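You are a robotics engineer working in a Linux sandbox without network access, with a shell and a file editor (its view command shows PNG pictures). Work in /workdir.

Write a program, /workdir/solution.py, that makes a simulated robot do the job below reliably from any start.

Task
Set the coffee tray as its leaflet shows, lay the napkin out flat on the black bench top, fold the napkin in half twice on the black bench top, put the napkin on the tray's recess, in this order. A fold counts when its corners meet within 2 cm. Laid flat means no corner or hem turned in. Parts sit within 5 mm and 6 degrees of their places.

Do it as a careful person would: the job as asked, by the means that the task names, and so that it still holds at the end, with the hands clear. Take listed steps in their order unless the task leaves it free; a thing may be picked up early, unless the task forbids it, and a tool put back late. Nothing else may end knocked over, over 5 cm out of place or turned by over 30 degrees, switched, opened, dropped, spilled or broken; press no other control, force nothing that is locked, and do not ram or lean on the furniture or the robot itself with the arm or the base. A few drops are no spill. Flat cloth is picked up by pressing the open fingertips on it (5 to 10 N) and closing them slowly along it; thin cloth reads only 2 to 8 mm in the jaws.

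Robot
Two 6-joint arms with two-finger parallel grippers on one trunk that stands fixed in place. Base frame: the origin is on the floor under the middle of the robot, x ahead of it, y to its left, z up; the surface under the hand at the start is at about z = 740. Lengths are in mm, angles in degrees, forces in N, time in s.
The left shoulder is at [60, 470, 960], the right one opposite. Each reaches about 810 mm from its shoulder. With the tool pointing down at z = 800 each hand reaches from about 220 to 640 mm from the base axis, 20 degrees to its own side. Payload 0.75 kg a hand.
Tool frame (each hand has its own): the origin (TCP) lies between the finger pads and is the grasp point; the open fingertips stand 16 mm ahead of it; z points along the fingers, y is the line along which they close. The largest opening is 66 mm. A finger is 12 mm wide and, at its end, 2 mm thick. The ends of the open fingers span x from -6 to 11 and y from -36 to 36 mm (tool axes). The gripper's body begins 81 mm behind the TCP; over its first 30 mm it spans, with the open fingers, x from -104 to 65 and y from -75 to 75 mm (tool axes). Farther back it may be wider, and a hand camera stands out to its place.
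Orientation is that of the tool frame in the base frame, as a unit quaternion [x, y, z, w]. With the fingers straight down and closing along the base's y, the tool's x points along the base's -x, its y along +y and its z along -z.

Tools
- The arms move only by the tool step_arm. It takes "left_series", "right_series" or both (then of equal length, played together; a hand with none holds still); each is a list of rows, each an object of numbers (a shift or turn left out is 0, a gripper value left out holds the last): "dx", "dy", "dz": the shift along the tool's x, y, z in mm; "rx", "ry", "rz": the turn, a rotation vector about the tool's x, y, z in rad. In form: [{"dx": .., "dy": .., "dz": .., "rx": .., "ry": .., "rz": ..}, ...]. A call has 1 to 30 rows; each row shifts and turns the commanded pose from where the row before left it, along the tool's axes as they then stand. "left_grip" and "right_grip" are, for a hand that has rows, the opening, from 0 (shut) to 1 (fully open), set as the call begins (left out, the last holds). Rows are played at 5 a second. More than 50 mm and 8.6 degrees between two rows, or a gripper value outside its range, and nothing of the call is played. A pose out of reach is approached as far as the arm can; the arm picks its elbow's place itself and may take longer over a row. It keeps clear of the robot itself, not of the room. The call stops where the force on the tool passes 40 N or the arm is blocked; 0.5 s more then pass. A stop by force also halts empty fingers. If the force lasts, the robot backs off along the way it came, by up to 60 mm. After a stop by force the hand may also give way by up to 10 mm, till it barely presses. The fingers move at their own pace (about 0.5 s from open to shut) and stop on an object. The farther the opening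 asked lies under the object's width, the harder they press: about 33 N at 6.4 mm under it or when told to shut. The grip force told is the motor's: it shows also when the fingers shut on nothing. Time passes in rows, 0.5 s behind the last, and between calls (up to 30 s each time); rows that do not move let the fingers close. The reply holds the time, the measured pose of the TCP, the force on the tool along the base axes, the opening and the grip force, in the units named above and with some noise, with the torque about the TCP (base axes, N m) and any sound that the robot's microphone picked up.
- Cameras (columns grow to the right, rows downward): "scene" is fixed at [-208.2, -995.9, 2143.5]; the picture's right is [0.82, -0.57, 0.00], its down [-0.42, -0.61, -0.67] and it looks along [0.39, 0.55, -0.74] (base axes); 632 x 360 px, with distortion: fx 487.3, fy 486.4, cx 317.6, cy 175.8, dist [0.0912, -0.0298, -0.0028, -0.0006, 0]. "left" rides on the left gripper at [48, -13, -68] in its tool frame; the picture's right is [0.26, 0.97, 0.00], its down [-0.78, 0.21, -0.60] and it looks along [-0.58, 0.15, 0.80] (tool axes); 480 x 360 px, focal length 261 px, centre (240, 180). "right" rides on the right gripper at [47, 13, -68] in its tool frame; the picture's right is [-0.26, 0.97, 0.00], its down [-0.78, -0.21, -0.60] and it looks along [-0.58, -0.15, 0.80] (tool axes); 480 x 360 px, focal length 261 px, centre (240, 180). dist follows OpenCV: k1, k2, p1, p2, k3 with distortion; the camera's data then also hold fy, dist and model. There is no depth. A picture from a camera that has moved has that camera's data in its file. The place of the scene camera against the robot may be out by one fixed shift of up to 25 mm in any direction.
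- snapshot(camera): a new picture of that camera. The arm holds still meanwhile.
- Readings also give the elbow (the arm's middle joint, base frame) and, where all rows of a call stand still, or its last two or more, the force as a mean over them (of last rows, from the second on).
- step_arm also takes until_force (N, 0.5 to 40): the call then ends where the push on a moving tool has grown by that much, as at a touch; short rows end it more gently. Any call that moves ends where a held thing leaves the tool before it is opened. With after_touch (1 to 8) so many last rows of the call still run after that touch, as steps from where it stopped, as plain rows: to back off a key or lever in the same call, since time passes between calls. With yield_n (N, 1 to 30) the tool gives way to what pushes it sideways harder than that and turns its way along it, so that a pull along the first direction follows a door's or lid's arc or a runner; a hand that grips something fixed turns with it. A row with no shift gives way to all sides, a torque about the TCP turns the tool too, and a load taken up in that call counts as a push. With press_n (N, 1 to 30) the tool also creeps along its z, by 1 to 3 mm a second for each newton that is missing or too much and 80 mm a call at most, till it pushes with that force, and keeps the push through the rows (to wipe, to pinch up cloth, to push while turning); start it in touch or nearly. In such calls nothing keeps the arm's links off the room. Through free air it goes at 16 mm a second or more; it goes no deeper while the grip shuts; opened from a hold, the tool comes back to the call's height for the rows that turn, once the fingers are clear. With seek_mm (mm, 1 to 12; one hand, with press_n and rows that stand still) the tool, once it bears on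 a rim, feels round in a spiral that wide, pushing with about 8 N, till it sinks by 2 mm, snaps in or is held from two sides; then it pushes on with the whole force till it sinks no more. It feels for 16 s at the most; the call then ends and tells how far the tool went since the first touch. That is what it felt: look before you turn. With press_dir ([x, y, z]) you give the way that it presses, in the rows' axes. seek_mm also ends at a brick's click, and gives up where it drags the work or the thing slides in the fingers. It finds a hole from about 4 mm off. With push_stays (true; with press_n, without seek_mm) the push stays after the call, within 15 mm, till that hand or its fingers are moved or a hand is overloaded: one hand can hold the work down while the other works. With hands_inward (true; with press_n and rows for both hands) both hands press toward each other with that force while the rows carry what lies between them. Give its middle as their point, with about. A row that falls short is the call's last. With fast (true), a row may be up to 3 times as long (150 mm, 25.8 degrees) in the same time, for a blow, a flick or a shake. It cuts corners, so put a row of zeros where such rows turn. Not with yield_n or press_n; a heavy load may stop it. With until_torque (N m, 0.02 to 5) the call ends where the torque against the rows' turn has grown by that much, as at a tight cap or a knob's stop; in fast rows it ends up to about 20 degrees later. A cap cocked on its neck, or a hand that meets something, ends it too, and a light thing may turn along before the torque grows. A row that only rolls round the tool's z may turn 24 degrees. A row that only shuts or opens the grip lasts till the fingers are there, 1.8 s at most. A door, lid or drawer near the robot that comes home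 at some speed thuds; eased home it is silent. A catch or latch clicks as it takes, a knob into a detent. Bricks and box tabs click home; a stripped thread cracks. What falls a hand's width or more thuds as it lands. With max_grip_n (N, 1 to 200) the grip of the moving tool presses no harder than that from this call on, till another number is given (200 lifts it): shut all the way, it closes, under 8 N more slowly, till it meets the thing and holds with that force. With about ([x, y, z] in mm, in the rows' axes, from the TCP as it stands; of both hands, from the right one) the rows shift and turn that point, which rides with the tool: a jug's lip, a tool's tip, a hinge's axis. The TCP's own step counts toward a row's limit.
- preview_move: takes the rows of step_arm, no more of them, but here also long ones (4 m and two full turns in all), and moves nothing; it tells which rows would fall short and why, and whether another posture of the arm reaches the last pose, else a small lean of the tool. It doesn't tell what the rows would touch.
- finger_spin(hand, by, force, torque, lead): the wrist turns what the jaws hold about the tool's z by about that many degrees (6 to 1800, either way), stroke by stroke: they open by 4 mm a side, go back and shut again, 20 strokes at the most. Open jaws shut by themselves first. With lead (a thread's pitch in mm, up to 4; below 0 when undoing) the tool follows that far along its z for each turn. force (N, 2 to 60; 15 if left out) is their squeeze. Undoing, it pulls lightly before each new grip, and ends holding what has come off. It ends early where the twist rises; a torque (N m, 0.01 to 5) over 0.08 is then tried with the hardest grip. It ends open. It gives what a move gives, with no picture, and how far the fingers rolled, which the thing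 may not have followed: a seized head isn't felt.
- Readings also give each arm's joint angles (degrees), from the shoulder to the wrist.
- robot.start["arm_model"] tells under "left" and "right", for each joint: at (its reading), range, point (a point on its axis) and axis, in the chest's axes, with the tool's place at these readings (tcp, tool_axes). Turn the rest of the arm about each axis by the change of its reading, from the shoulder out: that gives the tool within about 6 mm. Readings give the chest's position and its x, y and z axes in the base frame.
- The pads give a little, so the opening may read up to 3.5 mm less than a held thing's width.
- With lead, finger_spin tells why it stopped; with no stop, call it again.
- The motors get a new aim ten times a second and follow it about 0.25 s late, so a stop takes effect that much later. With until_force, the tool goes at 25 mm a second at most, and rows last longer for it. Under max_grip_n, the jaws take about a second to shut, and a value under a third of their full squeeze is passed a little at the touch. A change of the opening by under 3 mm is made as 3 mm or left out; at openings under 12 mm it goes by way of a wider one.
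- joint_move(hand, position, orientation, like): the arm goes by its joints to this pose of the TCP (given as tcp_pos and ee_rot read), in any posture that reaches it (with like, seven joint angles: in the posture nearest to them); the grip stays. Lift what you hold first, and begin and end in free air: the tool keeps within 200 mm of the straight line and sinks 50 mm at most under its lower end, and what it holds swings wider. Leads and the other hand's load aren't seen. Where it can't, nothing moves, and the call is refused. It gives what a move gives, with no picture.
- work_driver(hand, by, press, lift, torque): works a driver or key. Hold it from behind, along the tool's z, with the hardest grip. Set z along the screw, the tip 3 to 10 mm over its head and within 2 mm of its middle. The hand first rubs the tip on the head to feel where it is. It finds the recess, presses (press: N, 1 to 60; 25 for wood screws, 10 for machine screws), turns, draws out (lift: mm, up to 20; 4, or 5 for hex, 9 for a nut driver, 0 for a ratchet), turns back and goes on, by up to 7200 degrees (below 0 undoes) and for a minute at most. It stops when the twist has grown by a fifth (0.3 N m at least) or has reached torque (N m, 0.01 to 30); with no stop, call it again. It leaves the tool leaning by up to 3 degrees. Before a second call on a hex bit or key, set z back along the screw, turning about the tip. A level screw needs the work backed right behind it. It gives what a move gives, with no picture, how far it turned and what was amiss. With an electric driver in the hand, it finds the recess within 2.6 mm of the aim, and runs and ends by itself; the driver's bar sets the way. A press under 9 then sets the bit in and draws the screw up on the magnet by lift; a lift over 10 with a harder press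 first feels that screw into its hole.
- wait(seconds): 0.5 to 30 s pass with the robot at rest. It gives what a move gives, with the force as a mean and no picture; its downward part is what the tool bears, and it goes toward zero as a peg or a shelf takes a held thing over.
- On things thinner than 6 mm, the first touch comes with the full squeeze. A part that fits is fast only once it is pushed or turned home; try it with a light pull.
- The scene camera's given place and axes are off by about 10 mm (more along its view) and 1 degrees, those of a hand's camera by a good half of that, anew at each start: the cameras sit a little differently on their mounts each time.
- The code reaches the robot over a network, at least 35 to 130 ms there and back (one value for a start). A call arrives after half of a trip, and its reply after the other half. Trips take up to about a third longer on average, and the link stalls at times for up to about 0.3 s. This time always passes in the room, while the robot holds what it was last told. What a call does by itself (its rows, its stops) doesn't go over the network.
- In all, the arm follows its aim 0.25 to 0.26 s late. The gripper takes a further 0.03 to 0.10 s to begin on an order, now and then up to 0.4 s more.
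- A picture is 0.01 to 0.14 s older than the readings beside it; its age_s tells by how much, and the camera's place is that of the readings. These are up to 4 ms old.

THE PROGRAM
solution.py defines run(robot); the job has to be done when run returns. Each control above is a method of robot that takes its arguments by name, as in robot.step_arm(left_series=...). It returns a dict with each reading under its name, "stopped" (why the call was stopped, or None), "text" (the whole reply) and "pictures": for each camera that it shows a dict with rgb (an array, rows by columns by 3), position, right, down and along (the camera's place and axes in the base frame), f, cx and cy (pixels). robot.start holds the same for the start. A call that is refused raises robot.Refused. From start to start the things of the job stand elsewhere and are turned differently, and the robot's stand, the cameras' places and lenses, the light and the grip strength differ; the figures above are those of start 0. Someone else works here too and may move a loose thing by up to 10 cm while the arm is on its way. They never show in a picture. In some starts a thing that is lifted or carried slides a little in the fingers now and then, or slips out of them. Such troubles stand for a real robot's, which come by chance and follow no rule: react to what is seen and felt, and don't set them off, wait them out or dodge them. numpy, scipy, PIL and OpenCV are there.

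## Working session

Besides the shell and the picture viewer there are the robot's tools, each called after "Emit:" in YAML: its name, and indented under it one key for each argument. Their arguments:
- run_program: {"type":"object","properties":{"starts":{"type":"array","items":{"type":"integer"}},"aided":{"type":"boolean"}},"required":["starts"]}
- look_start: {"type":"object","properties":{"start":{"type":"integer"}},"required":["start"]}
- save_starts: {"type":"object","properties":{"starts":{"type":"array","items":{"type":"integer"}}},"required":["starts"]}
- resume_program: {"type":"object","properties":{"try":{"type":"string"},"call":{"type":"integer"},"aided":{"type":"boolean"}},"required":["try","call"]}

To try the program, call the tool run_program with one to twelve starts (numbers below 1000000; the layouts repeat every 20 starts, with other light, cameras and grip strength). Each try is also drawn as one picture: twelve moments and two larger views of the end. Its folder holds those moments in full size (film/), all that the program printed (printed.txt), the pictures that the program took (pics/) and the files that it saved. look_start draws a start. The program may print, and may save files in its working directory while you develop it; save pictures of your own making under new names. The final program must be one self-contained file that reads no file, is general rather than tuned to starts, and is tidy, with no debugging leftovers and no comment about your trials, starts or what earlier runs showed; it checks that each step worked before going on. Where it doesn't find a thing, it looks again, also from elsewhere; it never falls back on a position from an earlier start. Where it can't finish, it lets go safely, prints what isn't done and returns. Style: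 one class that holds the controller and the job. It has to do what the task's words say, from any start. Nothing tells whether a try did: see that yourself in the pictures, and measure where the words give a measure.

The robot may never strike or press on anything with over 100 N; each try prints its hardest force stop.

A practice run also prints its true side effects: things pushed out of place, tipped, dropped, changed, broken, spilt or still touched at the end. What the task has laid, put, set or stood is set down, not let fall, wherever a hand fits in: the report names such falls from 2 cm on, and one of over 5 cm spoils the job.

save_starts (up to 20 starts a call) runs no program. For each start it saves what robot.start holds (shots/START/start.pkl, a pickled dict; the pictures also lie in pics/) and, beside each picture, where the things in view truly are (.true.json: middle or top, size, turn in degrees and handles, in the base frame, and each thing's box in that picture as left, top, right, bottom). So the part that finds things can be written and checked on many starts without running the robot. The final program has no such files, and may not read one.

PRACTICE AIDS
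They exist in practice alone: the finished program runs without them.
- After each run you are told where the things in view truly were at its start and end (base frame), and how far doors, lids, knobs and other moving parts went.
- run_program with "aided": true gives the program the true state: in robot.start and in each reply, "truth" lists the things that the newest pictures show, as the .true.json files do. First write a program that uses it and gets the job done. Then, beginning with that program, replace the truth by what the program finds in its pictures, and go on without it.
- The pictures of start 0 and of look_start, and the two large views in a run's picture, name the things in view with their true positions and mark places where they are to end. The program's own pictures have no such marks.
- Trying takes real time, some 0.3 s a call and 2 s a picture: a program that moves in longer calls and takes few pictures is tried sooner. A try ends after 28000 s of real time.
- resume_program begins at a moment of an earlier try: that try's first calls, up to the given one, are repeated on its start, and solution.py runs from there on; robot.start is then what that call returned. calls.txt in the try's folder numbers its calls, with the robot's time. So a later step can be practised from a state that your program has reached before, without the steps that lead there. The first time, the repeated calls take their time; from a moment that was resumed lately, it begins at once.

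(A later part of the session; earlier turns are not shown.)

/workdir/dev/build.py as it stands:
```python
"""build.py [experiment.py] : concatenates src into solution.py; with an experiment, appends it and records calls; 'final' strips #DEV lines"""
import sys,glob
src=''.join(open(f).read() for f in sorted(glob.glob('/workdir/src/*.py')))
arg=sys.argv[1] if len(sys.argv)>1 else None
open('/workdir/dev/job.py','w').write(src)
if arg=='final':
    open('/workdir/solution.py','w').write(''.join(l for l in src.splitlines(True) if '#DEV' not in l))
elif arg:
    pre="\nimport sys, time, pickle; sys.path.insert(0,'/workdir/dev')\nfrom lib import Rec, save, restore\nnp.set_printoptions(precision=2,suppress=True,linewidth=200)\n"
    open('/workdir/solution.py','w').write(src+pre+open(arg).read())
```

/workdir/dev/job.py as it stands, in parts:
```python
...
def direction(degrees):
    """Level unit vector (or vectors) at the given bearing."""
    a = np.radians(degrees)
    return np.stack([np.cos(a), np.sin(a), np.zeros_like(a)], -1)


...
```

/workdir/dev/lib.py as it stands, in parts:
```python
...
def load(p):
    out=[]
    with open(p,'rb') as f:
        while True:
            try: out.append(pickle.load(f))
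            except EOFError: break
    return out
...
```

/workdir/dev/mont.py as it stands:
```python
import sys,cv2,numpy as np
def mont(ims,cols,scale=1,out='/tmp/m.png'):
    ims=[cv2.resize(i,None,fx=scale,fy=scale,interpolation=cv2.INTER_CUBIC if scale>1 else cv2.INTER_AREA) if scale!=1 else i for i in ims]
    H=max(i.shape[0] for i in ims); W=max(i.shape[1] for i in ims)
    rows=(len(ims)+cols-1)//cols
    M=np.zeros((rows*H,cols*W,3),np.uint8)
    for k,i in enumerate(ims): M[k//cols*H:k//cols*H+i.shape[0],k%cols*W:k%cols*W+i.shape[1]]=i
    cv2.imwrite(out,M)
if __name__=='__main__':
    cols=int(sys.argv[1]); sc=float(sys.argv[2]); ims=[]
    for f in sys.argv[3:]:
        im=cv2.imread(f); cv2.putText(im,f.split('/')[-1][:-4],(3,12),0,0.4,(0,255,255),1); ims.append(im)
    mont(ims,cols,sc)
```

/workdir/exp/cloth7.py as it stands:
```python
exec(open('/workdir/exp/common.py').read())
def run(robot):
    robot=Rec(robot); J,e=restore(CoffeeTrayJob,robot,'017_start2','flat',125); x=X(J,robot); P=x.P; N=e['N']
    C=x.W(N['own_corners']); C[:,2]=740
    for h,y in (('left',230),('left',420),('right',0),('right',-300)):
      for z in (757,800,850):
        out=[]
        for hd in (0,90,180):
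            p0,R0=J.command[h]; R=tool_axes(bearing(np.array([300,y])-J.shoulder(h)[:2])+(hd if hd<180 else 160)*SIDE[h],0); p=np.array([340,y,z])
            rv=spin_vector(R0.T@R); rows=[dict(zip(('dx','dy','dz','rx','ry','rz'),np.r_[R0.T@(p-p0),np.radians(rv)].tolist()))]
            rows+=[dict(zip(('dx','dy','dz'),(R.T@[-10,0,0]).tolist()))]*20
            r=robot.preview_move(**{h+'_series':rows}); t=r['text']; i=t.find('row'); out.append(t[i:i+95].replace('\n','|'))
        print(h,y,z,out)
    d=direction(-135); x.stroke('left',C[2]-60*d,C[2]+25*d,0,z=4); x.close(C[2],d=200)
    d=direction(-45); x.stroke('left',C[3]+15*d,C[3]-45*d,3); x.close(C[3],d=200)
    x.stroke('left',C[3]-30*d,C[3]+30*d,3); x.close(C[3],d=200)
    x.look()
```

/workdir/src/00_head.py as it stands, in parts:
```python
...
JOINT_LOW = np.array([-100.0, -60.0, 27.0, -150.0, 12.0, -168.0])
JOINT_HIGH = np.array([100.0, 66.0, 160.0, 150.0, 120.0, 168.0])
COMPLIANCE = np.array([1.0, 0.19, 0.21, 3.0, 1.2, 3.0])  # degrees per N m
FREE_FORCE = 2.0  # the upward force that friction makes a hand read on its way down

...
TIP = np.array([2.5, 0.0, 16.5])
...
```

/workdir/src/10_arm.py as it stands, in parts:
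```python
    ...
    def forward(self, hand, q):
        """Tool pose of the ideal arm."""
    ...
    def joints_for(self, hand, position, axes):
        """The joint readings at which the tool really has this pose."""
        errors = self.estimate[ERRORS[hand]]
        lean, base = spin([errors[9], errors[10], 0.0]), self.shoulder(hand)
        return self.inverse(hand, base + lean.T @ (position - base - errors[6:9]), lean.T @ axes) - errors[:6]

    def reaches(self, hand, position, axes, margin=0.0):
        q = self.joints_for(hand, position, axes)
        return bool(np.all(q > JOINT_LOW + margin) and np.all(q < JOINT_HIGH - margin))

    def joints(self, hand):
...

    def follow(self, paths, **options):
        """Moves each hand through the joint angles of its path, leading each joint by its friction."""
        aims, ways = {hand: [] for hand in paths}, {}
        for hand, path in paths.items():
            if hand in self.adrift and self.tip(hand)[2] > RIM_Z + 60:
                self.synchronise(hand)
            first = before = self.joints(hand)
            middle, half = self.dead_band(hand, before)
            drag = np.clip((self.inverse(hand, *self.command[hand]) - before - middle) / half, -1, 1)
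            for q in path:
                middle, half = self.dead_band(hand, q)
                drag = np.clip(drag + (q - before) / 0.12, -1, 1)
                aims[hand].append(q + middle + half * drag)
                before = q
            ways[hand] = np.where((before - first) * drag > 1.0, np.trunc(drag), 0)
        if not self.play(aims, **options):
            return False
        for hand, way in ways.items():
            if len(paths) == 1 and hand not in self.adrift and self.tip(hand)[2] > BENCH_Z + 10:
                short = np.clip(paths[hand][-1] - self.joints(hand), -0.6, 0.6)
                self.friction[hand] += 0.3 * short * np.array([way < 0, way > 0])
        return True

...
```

```bash
cd /workdir; R=$(ls -d runs/* | tail -1); echo $R; cut -c1-330 $R/printed.txt | head -12;  python3 dev/mont.py 4 1 $(ls $R/pics/*.png | tail -4)
```

```text
runs/019_start2
left 230 757 ["row 12, 13, 14, 15, 16, 17, 18, 19, 20, 21 (row 12: the arm would meet the robot's body; short ", "row 11, 12, 13, 14, 15, 16, 17, 18, 19, 20, 21 (row 11: the arm would meet the robot's body; sh", 'row 1, 2, 3, 4, 5, 6, 7, 8, 9, 10, 11, 12, 13, 14, 15, 16, 17, 18, 19, 20, 21 (row 1: joint 6 a']
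left 230 800 ["row 13, 14, 15, 16, 17, 18, 19, 20, 21 (row 13: the arm would meet the robot's body; short by 1", "row 12, 13, 14, 15, 16, 17, 18, 19, 20, 21 (row 12: the arm would meet the robot's body; short ", 'row 1, 2, 3, 4, 5, 6, 7, 8, 9, 10, 11, 12, 13, 14, 15, 16, 17, 18, 19, 20, 21 (row 1: joint 6 a']
left 230 850 ["row 15, 16, 17, 18, 19, 20, 21 (row 15: the arm would meet the robot's body; short by 11.0 mm a", "row 15, 16, 17, 18, 19, 20, 21 (row 15: the arm would meet the robot's body; short by 6.0 mm an", 'row 1, 2, 3, 4, 5, 6, 7, 8, 9, 10, 11, 12, 13, 14, 15, 16, 17, 18, 19, 20, 21 (row 1: joint 6 a']
left 420 757 ["row 12, 13, 14, 15, 16, 17, 18, 19, 20, 21 (row 12: the arm would meet the robot's body; short ", "row 10, 11, 12, 13, 14, 15, 16, 17, 18, 19, 20, 21 (row 10: the arm would meet the robot's body", "row 8, 9, 10, 11, 12, 13, 14, 15, 16, 17, 18, 19, 20, 21 (row 8: the arm would meet the robot's"]
left 420 800 ["row 13, 14, 15, 16, 17, 18, 19, 20, 21 (row 13: the arm would meet the robot's body; short by 7", "row 12, 13, 14, 15, 16, 17, 18, 19, 20, 21 (row 12: the arm would meet the robot's body; short ", "row 10, 11, 12, 13, 14, 15, 16, 17, 18, 19, 20, 21 (row 10: the arm would meet the robot's body"]
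left 420 850 ["row 16, 17, 18, 19, 20, 21 (row 16: the arm would meet the robot's body; short by 5.0 mm and 0.", "row 14, 15, 16, 17, 18, 19, 20, 21 (row 14: the arm would meet the robot's body; short by 9.0 m", "row 15, 16, 17, 18, 19, 20, 21 (row 15: the arm would meet the robot's body; short by 6.0 mm an"]
right 0 757 ["row 11, 12, 13, 14, 15, 16, 17, 18, 19, 20, 21 (row 11: the arm would meet the robot's body; sh", "row 13, 14, 15, 16, 17, 18, 19, 20, 21 (row 13: the arm would meet the robot's body; short by 7", 'row 1, 2, 3, 4, 5, 6, 7, 8, 9, 10, 11, 12, 13, 14, 15, 16, 17, 18, 19, 20, 21 (row 1: joint 6 a']
right 0 800 ["row 13, 14, 15, 16, 17, 18, 19, 20, 21 (row 13: the arm would meet the robot's body; short by 6", "row 14, 15, 16, 17, 18, 19, 20, 21 (row 14: the arm would meet the robot's body; short by 8.0 m", 'row 1, 2, 3, 4, 5, 6, 7, 8, 9, 10, 11, 12, 13, 14, 15, 16, 17, 18, 19, 20, 21 (row 1: joint 6 a']
right 0 850 ["row 15, 16, 17, 18, 19, 20, 21 (row 15: the arm would meet the robot's body; short by 5.0 mm an", "row 17, 18, 19, 20, 21 (row 17: the arm would meet the robot's body; short by 13.0 mm and 0.0 d", 'row 1, 2, 3, 4, 5, 6, 7, 8, 9, 10, 11, 12, 13, 14, 15, 16, 17, 18, 19, 20, 21 (row 1: joint 6 a']
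right -300 757 ["row 12, 13, 14, 15, 16, 17, 18, 19, 20, 21 (row 12: the arm would meet the robot's body; short ", "row 11, 12, 13, 14, 15, 16, 17, 18, 19, 20, 21 (row 11: the arm would meet the robot's body; sh", 'row 1, 2, 3, 4, 5, 6, 7, 8, 9, 10, 11, 12, 13, 14, 15, 16, 17, 18, 19, 20, 21 (row 1: joint 6 a']
right -300 800 ["row 14, 15, 16, 17, 18, 19, 20, 21 (row 14: the arm would meet the robot's body; short by 10.0 ", "row 13, 14, 15, 16, 17, 18, 19, 20, 21 (row 13: the arm would meet the robot's body; short by 8", 'row 1, 2, 3, 4, 5, 6, 7, 8, 9, 10, 11, 12, 13, 14, 15, 16, 17, 18, 19, 20, 21 (row 1: joint 6 a']
right -300 850 ["row 16, 17, 18, 19, 20, 21 (row 16: the arm would meet the robot's body; short by 11.0 mm and 0", "row 16, 17, 18, 19, 20, 21 (row 16: the arm would meet the robot's body; short by 11.0 mm and 0", 'row 1, 2, 3, 4, 5, 6, 7, 8, 9, 10, 11, 12, 13, 14, 15, 16, 17, 18, 19, 20, 21 (row 1: joint 6 a']
```

View /tmp/m.png

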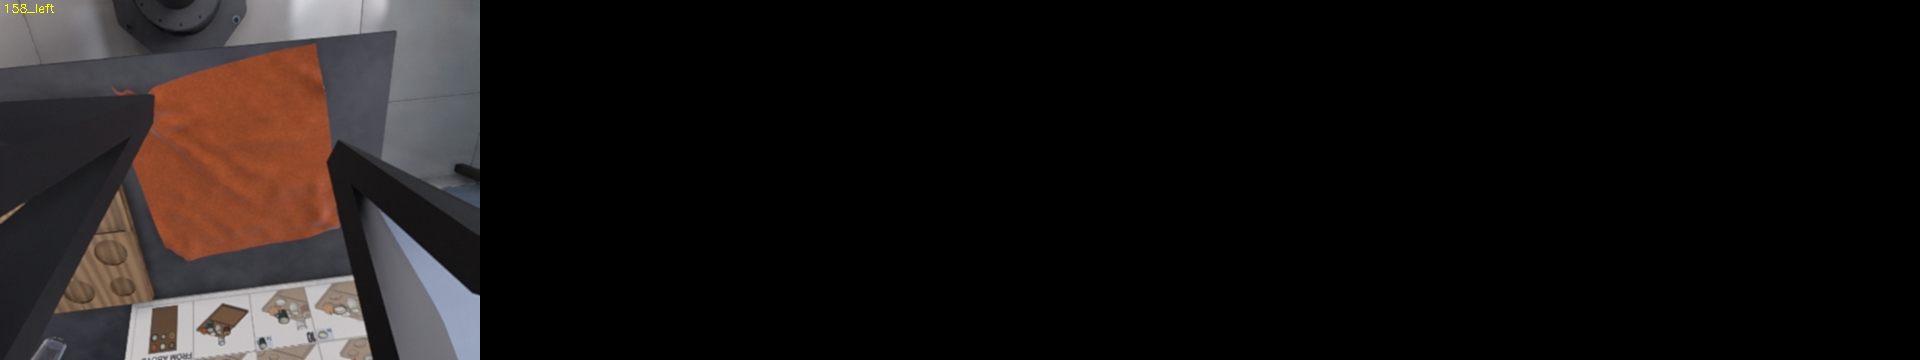

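```bash
cd /workdir && python3 - <<'E'
s=open('src/10_arm.py').read()
s=s.replace('''    def follow(self''','''    def give(self, hand, q, force):
        """Angles by which the soft joints must be led for the fingertips to exert this force."""
        poses = [self.forward(hand, q + 0.01 * e) for e in np.vstack([np.zeros(6), np.eye(6)])]
        tips = np.array([position + axes @ TIP for position, axes in poses])
        return COMPLIANCE * ((tips[1:] - tips[0]) @ force) / np.radians(0.01) / 1000

    def follow(self''')
s=s.replace('''        q = self.joints_for(hand, position, axes)
        return bool(np.all(q > JOINT_LOW + margin) and np.all(q < JOINT_HIGH - margin))
''','''        """Whether the joints allow this pose, with the gripper clear of the robot's stand."""
        q = self.joints_for(hand, position, axes)
        x, _, z = self.forward(hand, q)[0] - 100 * axes[:, 2]
        clear = z > 1000 or x > STAND_X - 0.45 * max(z - 857, 0)
        return bool(clear and np.all(q > JOINT_LOW + margin) and np.all(q < JOINT_HIGH - margin))
''')
open('src/10_arm.py','w').write(s)
s=open('src/00_head.py').read()
s=s.replace("FREE_FORCE =","STAND_X = 256.0  # how near a low gripper's body may come to the robot's stand\nFREE_FORCE =")
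open('src/00_head.py','w').write(s)
s=open('exp/cloth7.py').read()
a=s.index("    for h,y in"); b=s.index("    d=direction(-135)")
open('exp/cloth7.py','w').write(s[:a]+s[b:])
E
python3 dev/build.py exp/cloth7.py
```

```text
(no output)
```

Emit:
resume_program:
  try: "017_start2"
  call: 125
  aided: true

```text
start 2: the program ran to its end; ended at 236 s after 23 calls; force stops 0; side effects: none; picture: runs/020_start2/film.png
truly, at the start (base frame, mm): small water glass middle [723.0, -265.0, 776.0], turned 140.0 degrees; brass candle dish middle [681.0, -425.0, 746.0], turned 75.0 degrees; mini pumpkin middle [696.0, -350.0, 763.0], turned 99.0 degrees; red sugar pot middle [354.0, -461.0, 759.0], turned -77.0 degrees; little cream jug middle [536.0, -343.0, 766.0], turned 96.0 degrees; little saucer middle [430.0, -359.0, 748.0], turned 71.0 degrees; green coffee cup middle [300.0, -361.0, 765.0], turned -79.0 degrees; wooden sugar lid middle [494.0, -455.0, 753.0], turned -147.0 degrees; night light candle middle [602.0, -407.0, 751.0], turned 108.0 degrees; napkin middle [416.0, 140.0, 760.0], its own corners [[466.0, 237.0, 741.0], [413.0, 145.0, 741.0], [336.0, 71.0, 741.0], [308.0, 143.0, 741.0]], 22% lying open; black bench top top [545.0, -67.0, 740.0], turned 90.0 degrees; tray's recess top [391.0, -172.0, 748.0], turned -90.0 degrees; oak coffee tray middle [460.0, -172.0, 749.0], turned -90.0 degrees; pin frog middle [315.0, -535.0, 750.0], turned -90.0 degrees; raffia spool middle [395.0, -535.0, 754.0], turned -90.0 degrees; stem tape middle [475.0, -535.0, 749.0], turned -90.0 degrees
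truly, at the end (base frame, mm): small water glass middle [723.0, -265.0, 776.0], turned 140.0 degrees; brass candle dish middle [681.0, -425.0, 746.0], turned 75.0 degrees; mini pumpkin middle [696.0, -350.0, 763.0], turned 99.0 degrees; red sugar pot middle [354.0, -461.0, 759.0], turned -77.0 degrees; little cream jug middle [536.0, -343.0, 766.0], turned 96.0 degrees; little saucer middle [430.0, -359.0, 748.0], turned 71.0 degrees; green coffee cup middle [300.0, -361.0, 765.0], turned -79.0 degrees; wooden sugar lid middle [494.0, -455.0, 753.0], turned -147.0 degrees; night light candle middle [602.0, -407.0, 751.0], turned 108.0 degrees; napkin middle [407.0, 103.0, 742.0], its own corners [[544.0, 261.0, 741.0], [257.0, 233.0, 746.0], [268.0, -51.0, 749.0], [530.0, -7.0, 741.0]], 96% lying open; black bench top top [545.0, -67.0, 740.0], turned 90.0 degrees; tray's recess top [391.0, -172.0, 748.0], turned -90.0 degrees; pin frog middle [315.0, -535.0, 750.0], turned -90.0 degrees; raffia spool middle [395.0, -535.0, 754.0], turned -90.0 degrees; stem tape middle [475.0, -535.0, 749.0], turned -90.0 degrees; brown box inner wall middle [430.0, -632.0, 741.0], turned to -0.0 degrees (shut 90.0, open 0.0)
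truly, parts that move: brown box inner wall turns from 90 (shut) to 0 (open) degrees: -0 at the start, -0 to -0 on the way, -0 at the end
 206.8 #128 stroke end [-1.87 -0.07  3.71] [-4.4, 11.1, 1.4]
 213.0 #130 STOPPED None ["row 22 (row 22: the arm would meet the robot's body; short by 13.0 mm and 4.0 degrees)"]
 213.0 #131 [[535.0, 276.0, 741.0], [252.0, 230.0, 745.0], [276.0, -51.0, 748.0], [532.0, 14.0, 741.0]] 0.95 752.0 11
 221.8 #135 stroke end [-16.94 -14.52   4.63] [8.0, -8.5, 0.5]
 224.4 #138 [[535.0, 276.0, 741.0], [252.0, 230.0, 745.0], [277.0, -51.0, 748.0], [504.0, 31.0, 741.0]] 0.9 760.0 22
 230.5 #142 stroke end [-19.12 -15.73   5.51] [-10.4, 10.2, 6.2]
 234.0 #146 [[544.0, 261.0, 741.0], [257.0, 233.0, 746.0], [268.0, -51.0, 749.0], [530.0, -7.0, 741.0]] 0.96 752.0 33
 236.3 #148 [[544.0, 261.0, 741.0], [257.0, 233.0, 746.0], [268.0, -51.0, 749.0], [530.0, -7.0, 741.0]] 0.96 752.0 35
```

```bash
cd /workdir; R=$(ls -d runs/* | tail -1); echo $R; python3 dev/mont.py 4 1 $(ls $R/pics/*.png | tail -4)
```

```text
runs/020_start2
```

View /tmp/m.png

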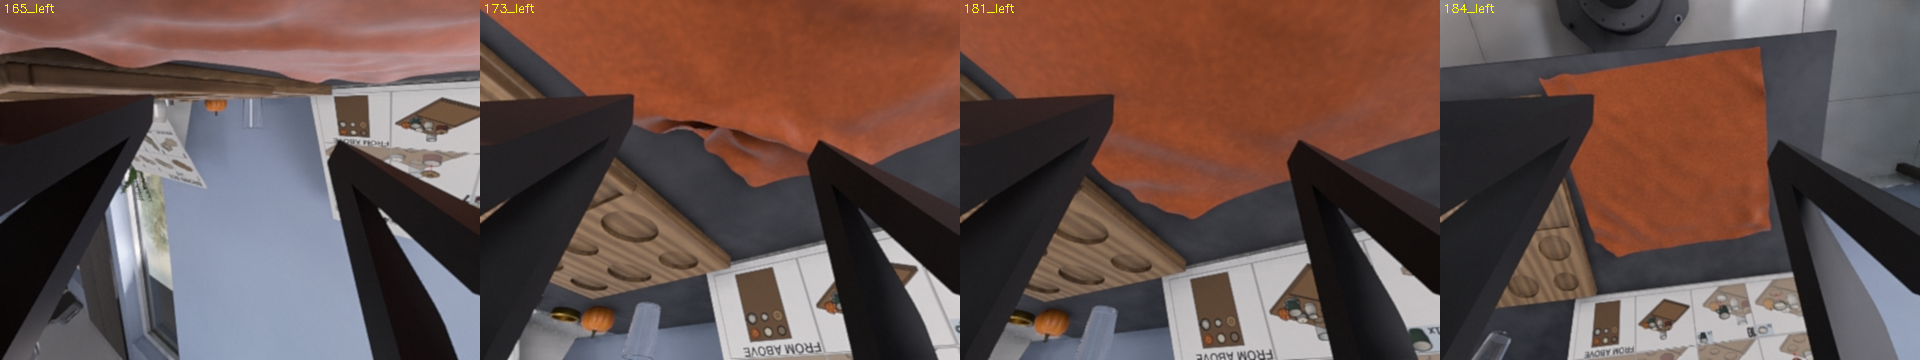

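```bash
cd /workdir
cd dev && python3 - <<'E'
import json,glob,numpy as np,cv2
from mont import mont
ims=[]
for s in range(20):
    N=[t for t in json.load(open(f'/workdir/shots/{s}/pics/000_scene.true.json'))['things'] if t['name']=='napkin']
    for c in ('left','scene'):
        N=[t for t in json.load(open(f'/workdir/shots/{s}/pics/000_{c}.true.json'))['things'] if t['name']=='napkin']
        if N: break
    if not N: print(s,'none'); continue
    N=N[0]; C=np.array(N['own_corners']); m=np.array(N['centre'])
    print(s,m,N['top_z'],N['lies_open'],[(int(np.linalg.norm((k-m)[:2])),int(k[2]-740)) for k in C], np.round(np.degrees(np.arctan2(*(C[0]-m)[1::-1]))))
E
```

```text
0 [500. 206. 757.] 803.0 0.21 [(107, 2), (18, 0), (100, 1), (98, 3)] 92.0
1 [443. 202. 761.] 797.0 0.23 [(117, 1), (25, 1), (118, 1), (42, 20)] 65.0
2 [416. 140. 760.] 808.0 0.22 [(109, 1), (5, 1), (105, 1), (108, 1)] 63.0
3 [404. 101. 757.] 799.0 0.24 [(123, 8), (29, 1), (132, 1), (44, 20)] 57.0
4 [486. 178. 761.] 796.0 0.26 [(118, 5), (21, 1), (148, 1), (53, 31)] 75.0
5 [428.  58. 759.] 807.0 0.22 [(123, 2), (22, 1), (138, 1), (41, 11)] 80.0
6 [435. 245. 759.] 805.0 0.19 [(101, 8), (10, 1), (106, 1), (55, 10)] 51.0
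7 [502.  84. 755.] 789.0 0.23 [(100, 1), (24, 0), (116, 1), (21, 36)] 73.0
8 [415. 225. 760.] 808.0 0.21 [(114, 1), (26, 1), (137, 1), (55, 14)] 63.0
9 [432. 214. 758.] 803.0 0.22 [(121, 1), (25, 1), (130, 1), (18, 35)] 70.0
10 [469.  91. 759.] 810.0 0.22 [(113, 1), (29, 1), (128, 1), (89, 4)] 74.0
11 [461. 221. 756.] 795.0 0.23 [(124, 5), (28, 1), (115, 1), (13, 18)] 90.0
12 [457. 214. 756.] 794.0 0.27 [(119, 1), (27, 1), (148, 12), (39, 11)] 52.0
13 [478. 300. 755.] 793.0 0.26 [(115, 1), (39, 1), (147, 1), (75, 5)] 79.0
14 [403.  73. 756.] 794.0 0.27 [(111, 10), (30, 1), (141, 8), (69, 1)] 60.0
15 [399. 175. 760.] 808.0 0.22 [(111, 1), (23, 1), (126, 1), (16, 38)] 69.0
16 [430. 156. 761.] 808.0 0.23 [(121, 1), (19, 0), (134, 1), (83, 48)] 91.0
17 [394. 193. 762.] 798.0 0.2 [(106, 1), (30, 1), (121, 1), (56, 28)] 79.0
18 [461. 151. 757.] 792.0 0.23 [(114, 2), (19, 1), (132, 1), (54, 25)] 84.0
19 [480. 219. 761.] 823.0 0.22 [(121, 1), (23, 1), (134, 1), (33, 8)] 54.0
```

```bash
cd /workdir; ls; ls src dev exp runs; wc -l src/*; cat src/00_head.py src/05_helpers.py
```

```text
dev
exp
pics
runs
shots
solution.py
src
start0
dev:
__pycache__
build.py
cal1.py
cal2.py
fing1.py
fing2.py
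fric.py
fric2.py
job.py
lib.py
mont.py
replay.py
stiff.py
tray1.py
tray2.py

exp:
cloth1.py
cloth2.py
cloth3.py
cloth4.py
cloth5.py
cloth6.py
cloth7.py
common.py
shape.py

runs:
002_start0
003_start0
004_start0
005_start13
006_start33
007_start13
008_start33
009_start0
009_start3
009_start6
010_start3
011_start3
012_start0
013_start0
013_start2
014_start2
015_start2
016_start2
017_start2
018_start2
019_start2
020_start2

src:
00_head.py
05_helpers.py
10_arm.py
20_camera.py
30_tray.py
60_cloth.py
80_dev.py
   43 src/00_head.py
   79 src/05_helpers.py
  222 src/10_arm.py
  100 src/20_camera.py
  199 src/30_tray.py
   69 src/60_cloth.py
    3 src/80_dev.py
  715 total
"""Sets the coffee tray, then spreads the napkin, folds it twice and lays it in the tray's recess.

Lengths are in mm and angles in degrees.  Poses are (position, rotation matrix) in the base frame.
The tray doubles as a calibration target: every picture of it refines a model of each arm's errors.
"""
from types import SimpleNamespace as Record

import cv2
import numpy as np
from scipy import ndimage
from scipy.spatial.transform import Rotation

UP = np.array([0.0, 0.0, 1.0])
SIDE = {"left": -1, "right": 1}

# Arm: link lengths, joint limits kept a little inside the true ones, and the joints' softness.
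UPPER_ARM, ELBOW_OFFSET, FOREARM, HAND = 300.0, 60.0, 300.0, 200.0
JOINT_LOW = np.array([-100.0, -60.0, 27.0, -150.0, 12.0, -168.0])
JOINT_HIGH = np.array([100.0, 66.0, 160.0, 150.0, 120.0, 168.0])
COMPLIANCE = np.array([1.0, 0.19, 0.21, 3.0, 1.2, 3.0])  # degrees per N m
STAND_X = 256.0  # how near a low gripper's body may come to the robot's stand
FREE_FORCE = 2.0  # the upward force that friction makes a hand read on its way down

# Gripper, in the tool frame; a finger's y counts outward from half the opening.
OPENING = 66.0
TIP = np.array([2.5, 0.0, 16.5])
FINGER_EDGES = (((5.0, 0.0, 16.65), (0.0, 0.0, 16.7), (0, 0, 1)),
                ((-3.0, 0.4, 13.4), (-16.76, 4.14, -25.0), (-1, 0, 0)),
                ((9.1, 4.4, 11.3), (13.37, 13.7, -10.0), (1, 1, 0)))
FINGER_SECTIONS = ((17.0, -2.0, 8.0, 0.0, 2.5), (-36.0, -24.0, 27.0, 4.0, 26.0), (-70.0, -22.0, 22.0, 4.0, 27.0))

# Spread of the arm errors: joint offsets, base shift, base lean, camera shift, camera turn.
ERROR_SPREAD = np.array([0.7, 0.7, 1.0, 2.5, 2.0, 2.0, 5, 5, 3, 0.35, 0.35, 5, 5, 5, 0.8, 0.8, 0.8])
ERRORS = {"left": np.arange(17), "right": np.arange(17, 34)}
TRAY_POSE = np.arange(34, 37)

# Tray, in its own frame: u points from the recess to the seats, v to the left.
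BENCH_Z, RECESS_Z, PLATE_Z, RIM_Z = 740.0, 748.0, 755.0, 758.0
TRAY_HALF = np.array([172.0, 115.0])
PLATE_U, RECESS_U = 26.0, -69.0
SEATS = {"glass": (132.5, 72.8, 21.1), "dish": (132.5, 0.0, 25.6), "pumpkin": (132.5, -72.8, 23.1),
         "pot": (61.7, 72.8, 25.4), "jug": (61.7, 0.0, 19.6), "saucer": (61.7, -72.8, 27.4)}


def turn(axis, degrees):
    """Rotation matrix about the x, y or z axis."""
    c, s = np.cos(np.radians(degrees)), np.sin(np.radians(degrees))
    if axis == "x":
        return np.array([[1, 0, 0], [0, c, -s], [0, s, c]])
    if axis == "y":
        return np.array([[c, 0, s], [0, 1, 0], [-s, 0, c]])
    return np.array([[c, -s, 0], [s, c, 0], [0, 0, 1]])


def spin(vector):
    """Rotation matrix of a rotation vector in degrees."""
    return cv2.Rodrigues(np.radians(np.asarray(vector, float)))[0]


def spin_vector(matrix):
    return np.degrees(Rotation.from_matrix(matrix).as_rotvec())


def tool_axes(heading, tilt=0.0):
    """Tool orientation whose camera looks toward `heading`; a positive tilt leans the fingers that way."""
    return turn("z", heading) @ turn("y", 180.0 - tilt)


def wrap(degrees, period=360.0):
    return (degrees + period / 2) % period - period / 2


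def bearing(vector):
    return np.degrees(np.arctan2(vector[1], vector[0]))


def direction(degrees):
    """Level unit vector (or vectors) at the given bearing."""
    a = np.radians(degrees)
    return np.stack([np.cos(a), np.sin(a), np.zeros_like(a)], -1)


def length(vectors):
    return np.linalg.norm(vectors, axis=-1)


def unit(vectors):
    return vectors / np.maximum(length(vectors), 1e-9)[..., None]


def at_height(point, z):
    return np.array([point[0], point[1], z], float)


def sample(image, pixels, outside=0.0):
    """Bilinear samples of an image at an array of (column, row) positions."""
    flat = np.clip(pixels, -1e4, 1e4).reshape(-1, pixels.shape[-2], 2).astype(np.float32)
    values = cv2.remap(image, flat, None, cv2.INTER_LINEAR, borderValue=(outside,) * 4)
    return values.reshape(pixels.shape[:-1] + image.shape[2:])


class CoffeeTrayJob:
    """Controller of the two arms, and the job that it does."""

    class Trouble(Exception):
        """A step that cannot be finished."""

    def __init__(self, robot):
        self.robot = robot
        self.reading, self.gap, self.command, self.mount = {}, {}, {}, {}
        self.note(robot.start)
        for hand in SIDE:
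            position, axes = self.command[hand] = self.reading[hand]
            eye, eye_axes = self.given_pose(robot.start["pictures"][hand])
            self.mount[hand] = axes.T @ (eye - position), axes.T @ eye_axes
        self.estimate = np.zeros(37)
        self.covariance = np.diag(np.r_[ERROR_SPREAD, ERROR_SPREAD, 25, 25, 4] ** 2)
        self.parts, self.heading = {}, {}
        self.held = {hand: None for hand in SIDE}
        self.friction = {hand: np.zeros((2, 6)) for hand in SIDE}
        self.adrift = set()
```

```bash
cd /workdir; cat src/10_arm.py
```

```text
    # ---------------------------------------------------------------- kinematics

    @staticmethod
    def shoulder(hand):
        return np.array([60.0, -470.0 * SIDE[hand], 960.0])

    def forward(self, hand, q):
        """Tool pose of the ideal arm."""
        side = SIDE[hand]
        axes = turn("z", side * q[0]) @ turn("y", q[1])
        position = self.shoulder(hand) + axes @ [ELBOW_OFFSET, 0.0, UPPER_ARM]
        axes = axes @ turn("y", q[2])
        position = position + FOREARM * axes[:, 2]
        axes = axes @ turn("z", side * q[3]) @ turn("y", q[4]) @ turn("z", side * q[5])
        return position + HAND * axes[:, 2], axes

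    def inverse(self, hand, position, axes):
        """Joint angles of the ideal arm, elbow up; a pose out of reach gives the stretched arm."""
        side, upper = SIDE[hand], np.hypot(ELBOW_OFFSET, UPPER_ARM)
        wrist = position - HAND * axes[:, 2] - self.shoulder(hand)
        bend = np.arccos(np.clip((wrist @ wrist - upper ** 2 - FOREARM ** 2) / (2 * upper * FOREARM), -1, 1))
        crook = np.arctan2(ELBOW_OFFSET, UPPER_ARM)
        lean = np.arctan2(np.hypot(*wrist[:2]), wrist[2])
        lean -= np.arctan2(FOREARM * np.sin(bend), upper + FOREARM * np.cos(bend))
        swing = np.arctan2(wrist[1], wrist[0])
        m = (turn("z", np.degrees(swing)) @ turn("y", np.degrees(lean + bend))).T @ axes
        return np.degrees([side * swing, lean - crook, bend + crook, side * np.arctan2(m[1, 2], m[0, 2]),
                           np.arccos(np.clip(m[2, 2], -1, 1)), side * np.arctan2(m[2, 1], -m[2, 0])])

    @staticmethod
    def weight_torques(q):
        """Rough torques of the arm's own weight at shoulder, elbow and wrist, in N m."""
        upper, fore, tool = np.sin(np.radians([q[1] + 11.3, q[1] + q[2], q[1] + q[2] + q[4]]))
        wrist = 0.65 * tool + 0.12
        elbow = 3.6 * fore + wrist
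        return np.array([6.2 * upper + elbow, elbow, wrist])

    def true_pose(self, hand, q, errors=None):
        """Where the tool really is when the joints read q."""
        errors = self.estimate[ERRORS[hand]] if errors is None else errors
        position, axes = self.forward(hand, q + errors[:6])
        lean, base = spin([errors[9], errors[10], 0.0]), self.shoulder(hand)
        return base + errors[6:9] + lean @ (position - base), lean @ axes

    def joints_for(self, hand, position, axes):
        """The joint readings at which the tool really has this pose."""
        errors = self.estimate[ERRORS[hand]]
        lean, base = spin([errors[9], errors[10], 0.0]), self.shoulder(hand)
        return self.inverse(hand, base + lean.T @ (position - base - errors[6:9]), lean.T @ axes) - errors[:6]

    def reaches(self, hand, position, axes, margin=0.0):
        """Whether the joints allow this pose, with the gripper clear of the robot's stand."""
        q = self.joints_for(hand, position, axes)
        x, _, z = self.forward(hand, q)[0] - 100 * axes[:, 2]
        clear = z > 1000 or x > STAND_X - 0.45 * max(z - 857, 0)
        return bool(clear and np.all(q > JOINT_LOW + margin) and np.all(q < JOINT_HIGH - margin))

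    def joints(self, hand):
        return self.inverse(hand, *self.reading[hand])

    def pose(self, hand):
        return self.true_pose(hand, self.joints(hand))

    def camera_on_tool(self, hand, errors=None):
        errors = self.estimate[ERRORS[hand]] if errors is None else errors
        return self.mount[hand][0] + errors[11:14], spin(errors[14:17]) @ self.mount[hand][1]

    # ---------------------------------------------------------------- motion

    def note(self, reply):
        for hand in SIDE:
            axes = Rotation.from_quat(reply[hand + "_ee_rot"]).as_matrix()
            self.reading[hand] = np.array(reply[hand + "_tcp_pos"], float), axes
            self.gap[hand] = reply[hand + "_finger_gap"]
        self.reply = reply

    def dead_band(self, hand, q):
        """Middle and half width of the range in which a joint's command may lie off its angle at rest."""
        shoulder, elbow, wrist = self.weight_torques(q)
        low, high = self.friction[hand]
        half = np.array([0.15, 0.45 + 0.05 * shoulder, 0.18 * elbow, 0.3, 0.42, 0.35])
        return (np.array([0.0, 0.15 - 0.15 * shoulder, -0.14 * elbow, 0.0, 0.0, 0.0]) + (high + low) / 2,
                np.maximum(half + (high - low) / 2, 0.4 * half))

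    def play(self, aims, gap=None, step=48.0, **options):
        """Sends each hand in `aims` through its commanded joint angles; tells whether no stop came."""
        rows, poses = {hand: [] for hand in aims}, {hand: [self.command[hand]] for hand in aims}
        for postures in zip(*aims.values()):
            moves = []
            for hand, q in zip(aims, postures):
                (position, axes), (goal, goal_axes) = poses[hand][-1], self.forward(hand, q)
                moves.append((goal - position, spin_vector(axes.T @ goal_axes)))
            count = int(max(max(1, np.ceil(length(a) / step), np.ceil(length(b) / 8.4)) for a, b in moves))
            for hand, (shift, rotation) in zip(aims, moves):
                for _ in range(count):
                    position, axes = poses[hand][-1]
                    values = np.r_[axes.T @ shift, np.radians(rotation)] / count
                    rows[hand].append(dict(zip(("dx", "dy", "dz", "rx", "ry", "rz"), values.tolist())))
                    poses[hand].append((position + shift / count, axes @ spin(rotation / count)))
        if gap is not None:
            options.update({hand + "_grip": float(np.clip(gap / OPENING, 0, 1)) for hand in aims})
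        for first in range(0, max(map(len, rows.values())), 30):
            series = {hand + "_series": rows[hand][first:first + 30] for hand in aims}
            self.note(self.robot.step_arm(**series, **options))
            if self.reply["stopped"] or any("out of reach" in key for key in self.reply):
                self.command.update({hand: self.reading[hand] for hand in aims})
                self.adrift.update(aims)
                self.log("STOPPED", self.reply["stopped"], [v for k, v in self.reply.items() if "out of reach" in k]) #DEV
                return False
            self.command.update({hand: poses[hand][:first + 31][-1] for hand in aims})
        return True

    def give(self, hand, q, force):
        """Angles by which the soft joints must be led for the fingertips to exert this force."""
        poses = [self.forward(hand, q + 0.01 * e) for e in np.vstack([np.zeros(6), np.eye(6)])]
        tips = np.array([position + axes @ TIP for position, axes in poses])
        return COMPLIANCE * ((tips[1:] - tips[0]) @ force) / np.radians(0.01) / 1000

    def follow(self, paths, **options):
        """Moves each hand through the joint angles of its path, leading each joint by its friction."""
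        aims, ways = {hand: [] for hand in paths}, {}
        for hand, path in paths.items():
            if hand in self.adrift and self.tip(hand)[2] > RIM_Z + 60:
                self.synchronise(hand)
            first = before = self.joints(hand)
            middle, half = self.dead_band(hand, before)
            drag = np.clip((self.inverse(hand, *self.command[hand]) - before - middle) / half, -1, 1)
            for q in path:
                middle, half = self.dead_band(hand, q)
                drag = np.clip(drag + (q - before) / 0.12, -1, 1)
                aims[hand].append(q + middle + half * drag)
                before = q
            ways[hand] = np.where((before - first) * drag > 1.0, np.trunc(drag), 0)
        if not self.play(aims, **options):
            return False
        for hand, way in ways.items():
            if len(paths) == 1 and hand not in self.adrift and self.tip(hand)[2] > BENCH_Z + 10:
                short = np.clip(paths[hand][-1] - self.joints(hand), -0.6, 0.6)
                self.friction[hand] += 0.3 * short * np.array([way < 0, way > 0])
        return True

    def bear_down(self, hand, force, floor, tries=5):
        """Leads the fingertips down until they press with this force; `floor` is where they should touch."""
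        felt = self.reply[hand + "_ft_force"][2] - FREE_FORCE
        for _ in range(tries):
            q, (position, axes) = self.joints(hand), self.pose(hand)
            air = np.clip(self.tip(hand)[2] - floor, 0, 8) if felt < 2.5 else 0.0
            lead = self.joints_for(hand, position - air * UP, axes) - q + self.give(hand, q, (felt - force) * UP)
            aim = self.inverse(hand, *self.command[hand]) + lead
            if not self.play({hand: [aim, aim, aim]}):
                return False
            felt = self.reply.get(hand + "_mean force", self.reply[hand + "_ft_force"])[2] - FREE_FORCE
            if felt > force - 1.5:
                return True
        return False

    def straight(self, hand, start, goal, step):
        """Joint angles along the straight line between two tool poses."""
        rotation = spin_vector(start[1].T @ goal[1])
        count = int(max(1, np.ceil(length(goal[0] - start[0]) / step), np.ceil(length(rotation) / 7.0)))
        return [self.joints_for(hand, start[0] + (goal[0] - start[0]) * t, start[1] @ spin(rotation * t))
                for t in np.arange(1, count + 1) / count]

    def sweep(self, hand, start, goal, step=38.0):
        """Joint angles evenly spaced between two postures."""
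        ways = [self.forward(hand, start + (goal - start) * t) for t in np.linspace(0, 1, 5)]
        travel = sum(length(b[0] - a[0]) for a, b in zip(ways, ways[1:]))
        turning = sum(length(spin_vector(a[1].T @ b[1])) for a, b in zip(ways, ways[1:]))
        count = int(max(1, np.ceil(travel / step), np.ceil(turning / 7.2)))
        return [start + (goal - start) * t for t in np.arange(1, count + 1) / count]

    def line_to(self, hand, position, axes=None, step=25.0, **options):
        start = self.pose(hand)
        goal = np.asarray(position, float), start[1] if axes is None else axes
        return self.follow({hand: self.straight(hand, start, goal, step)}, **options)

    def swing_to(self, hand, position, axes, **options):
        goal = self.joints_for(hand, np.asarray(position, float), axes)
        return self.follow({hand: self.sweep(hand, self.joints(hand), goal)}, **options)

    def set_gap(self, hand, gap, **options):
        return self.play({hand: [self.inverse(hand, *self.command[hand])]}, gap=gap, **options)

    def synchronise(self, hand):
        """Makes the commanded pose known, by commanding it outright where the arm stands."""
        q = self.joints(hand)
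        position, axes = self.forward(hand, q + self.dead_band(hand, q)[0])
        try:
            self.note(self.robot.joint_move(hand=hand, position=position.tolist(), like=np.insert(q, 2, 0).tolist(),
                                            orientation=Rotation.from_matrix(axes).as_quat().tolist()))
            self.command[hand] = self.reading[hand] if self.reply["stopped"] else (position, axes)
            self.adrift.discard(hand)
        except self.robot.Refused:
            pass

    def settle(self, hand, position, axes, point=np.zeros(3), within=(0.6, 1.0, 0.7), tries=8):
        """Works a point of the tool onto its place against the joints' friction.

        `within` holds the level distance, the height and the angle that may remain.
        """
        goal, target = self.joints_for(hand, position, axes), position + axes @ point
        fine = np.array([0.03, 0.04, 0.06, 0.12, 0.1, 0.25])
        pushed = np.zeros(6)
        for _ in range(tries):
            now, now_axes = self.pose(hand)
            miss = now + now_axes @ point - target
            if np.all(np.array([length(miss[:2]), abs(miss[2]), length(spin_vector(axes.T @ now_axes))]) < within):
                return True
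            q = self.joints(hand)
            middle, half = self.dead_band(hand, q)
            lead, error = self.inverse(hand, *self.command[hand]) - q - middle, goal - q
            way = np.sign(error) * (np.abs(error) > fine)
            going = np.maximum(way * lead, 0.6 * half) + 0.15 * half * (way == pushed)
            lead = np.where(way == 0, 0.8 * lead, error + way * np.minimum(going, 2.2 * half))
            pushed = way
            if not self.play({hand: [q + middle + lead]}):
                return False
        return False

    def park(self, hand):
        self.swing_to(hand, [270.0, -440.0 * SIDE[hand], 1020.0], tool_axes(0))
```

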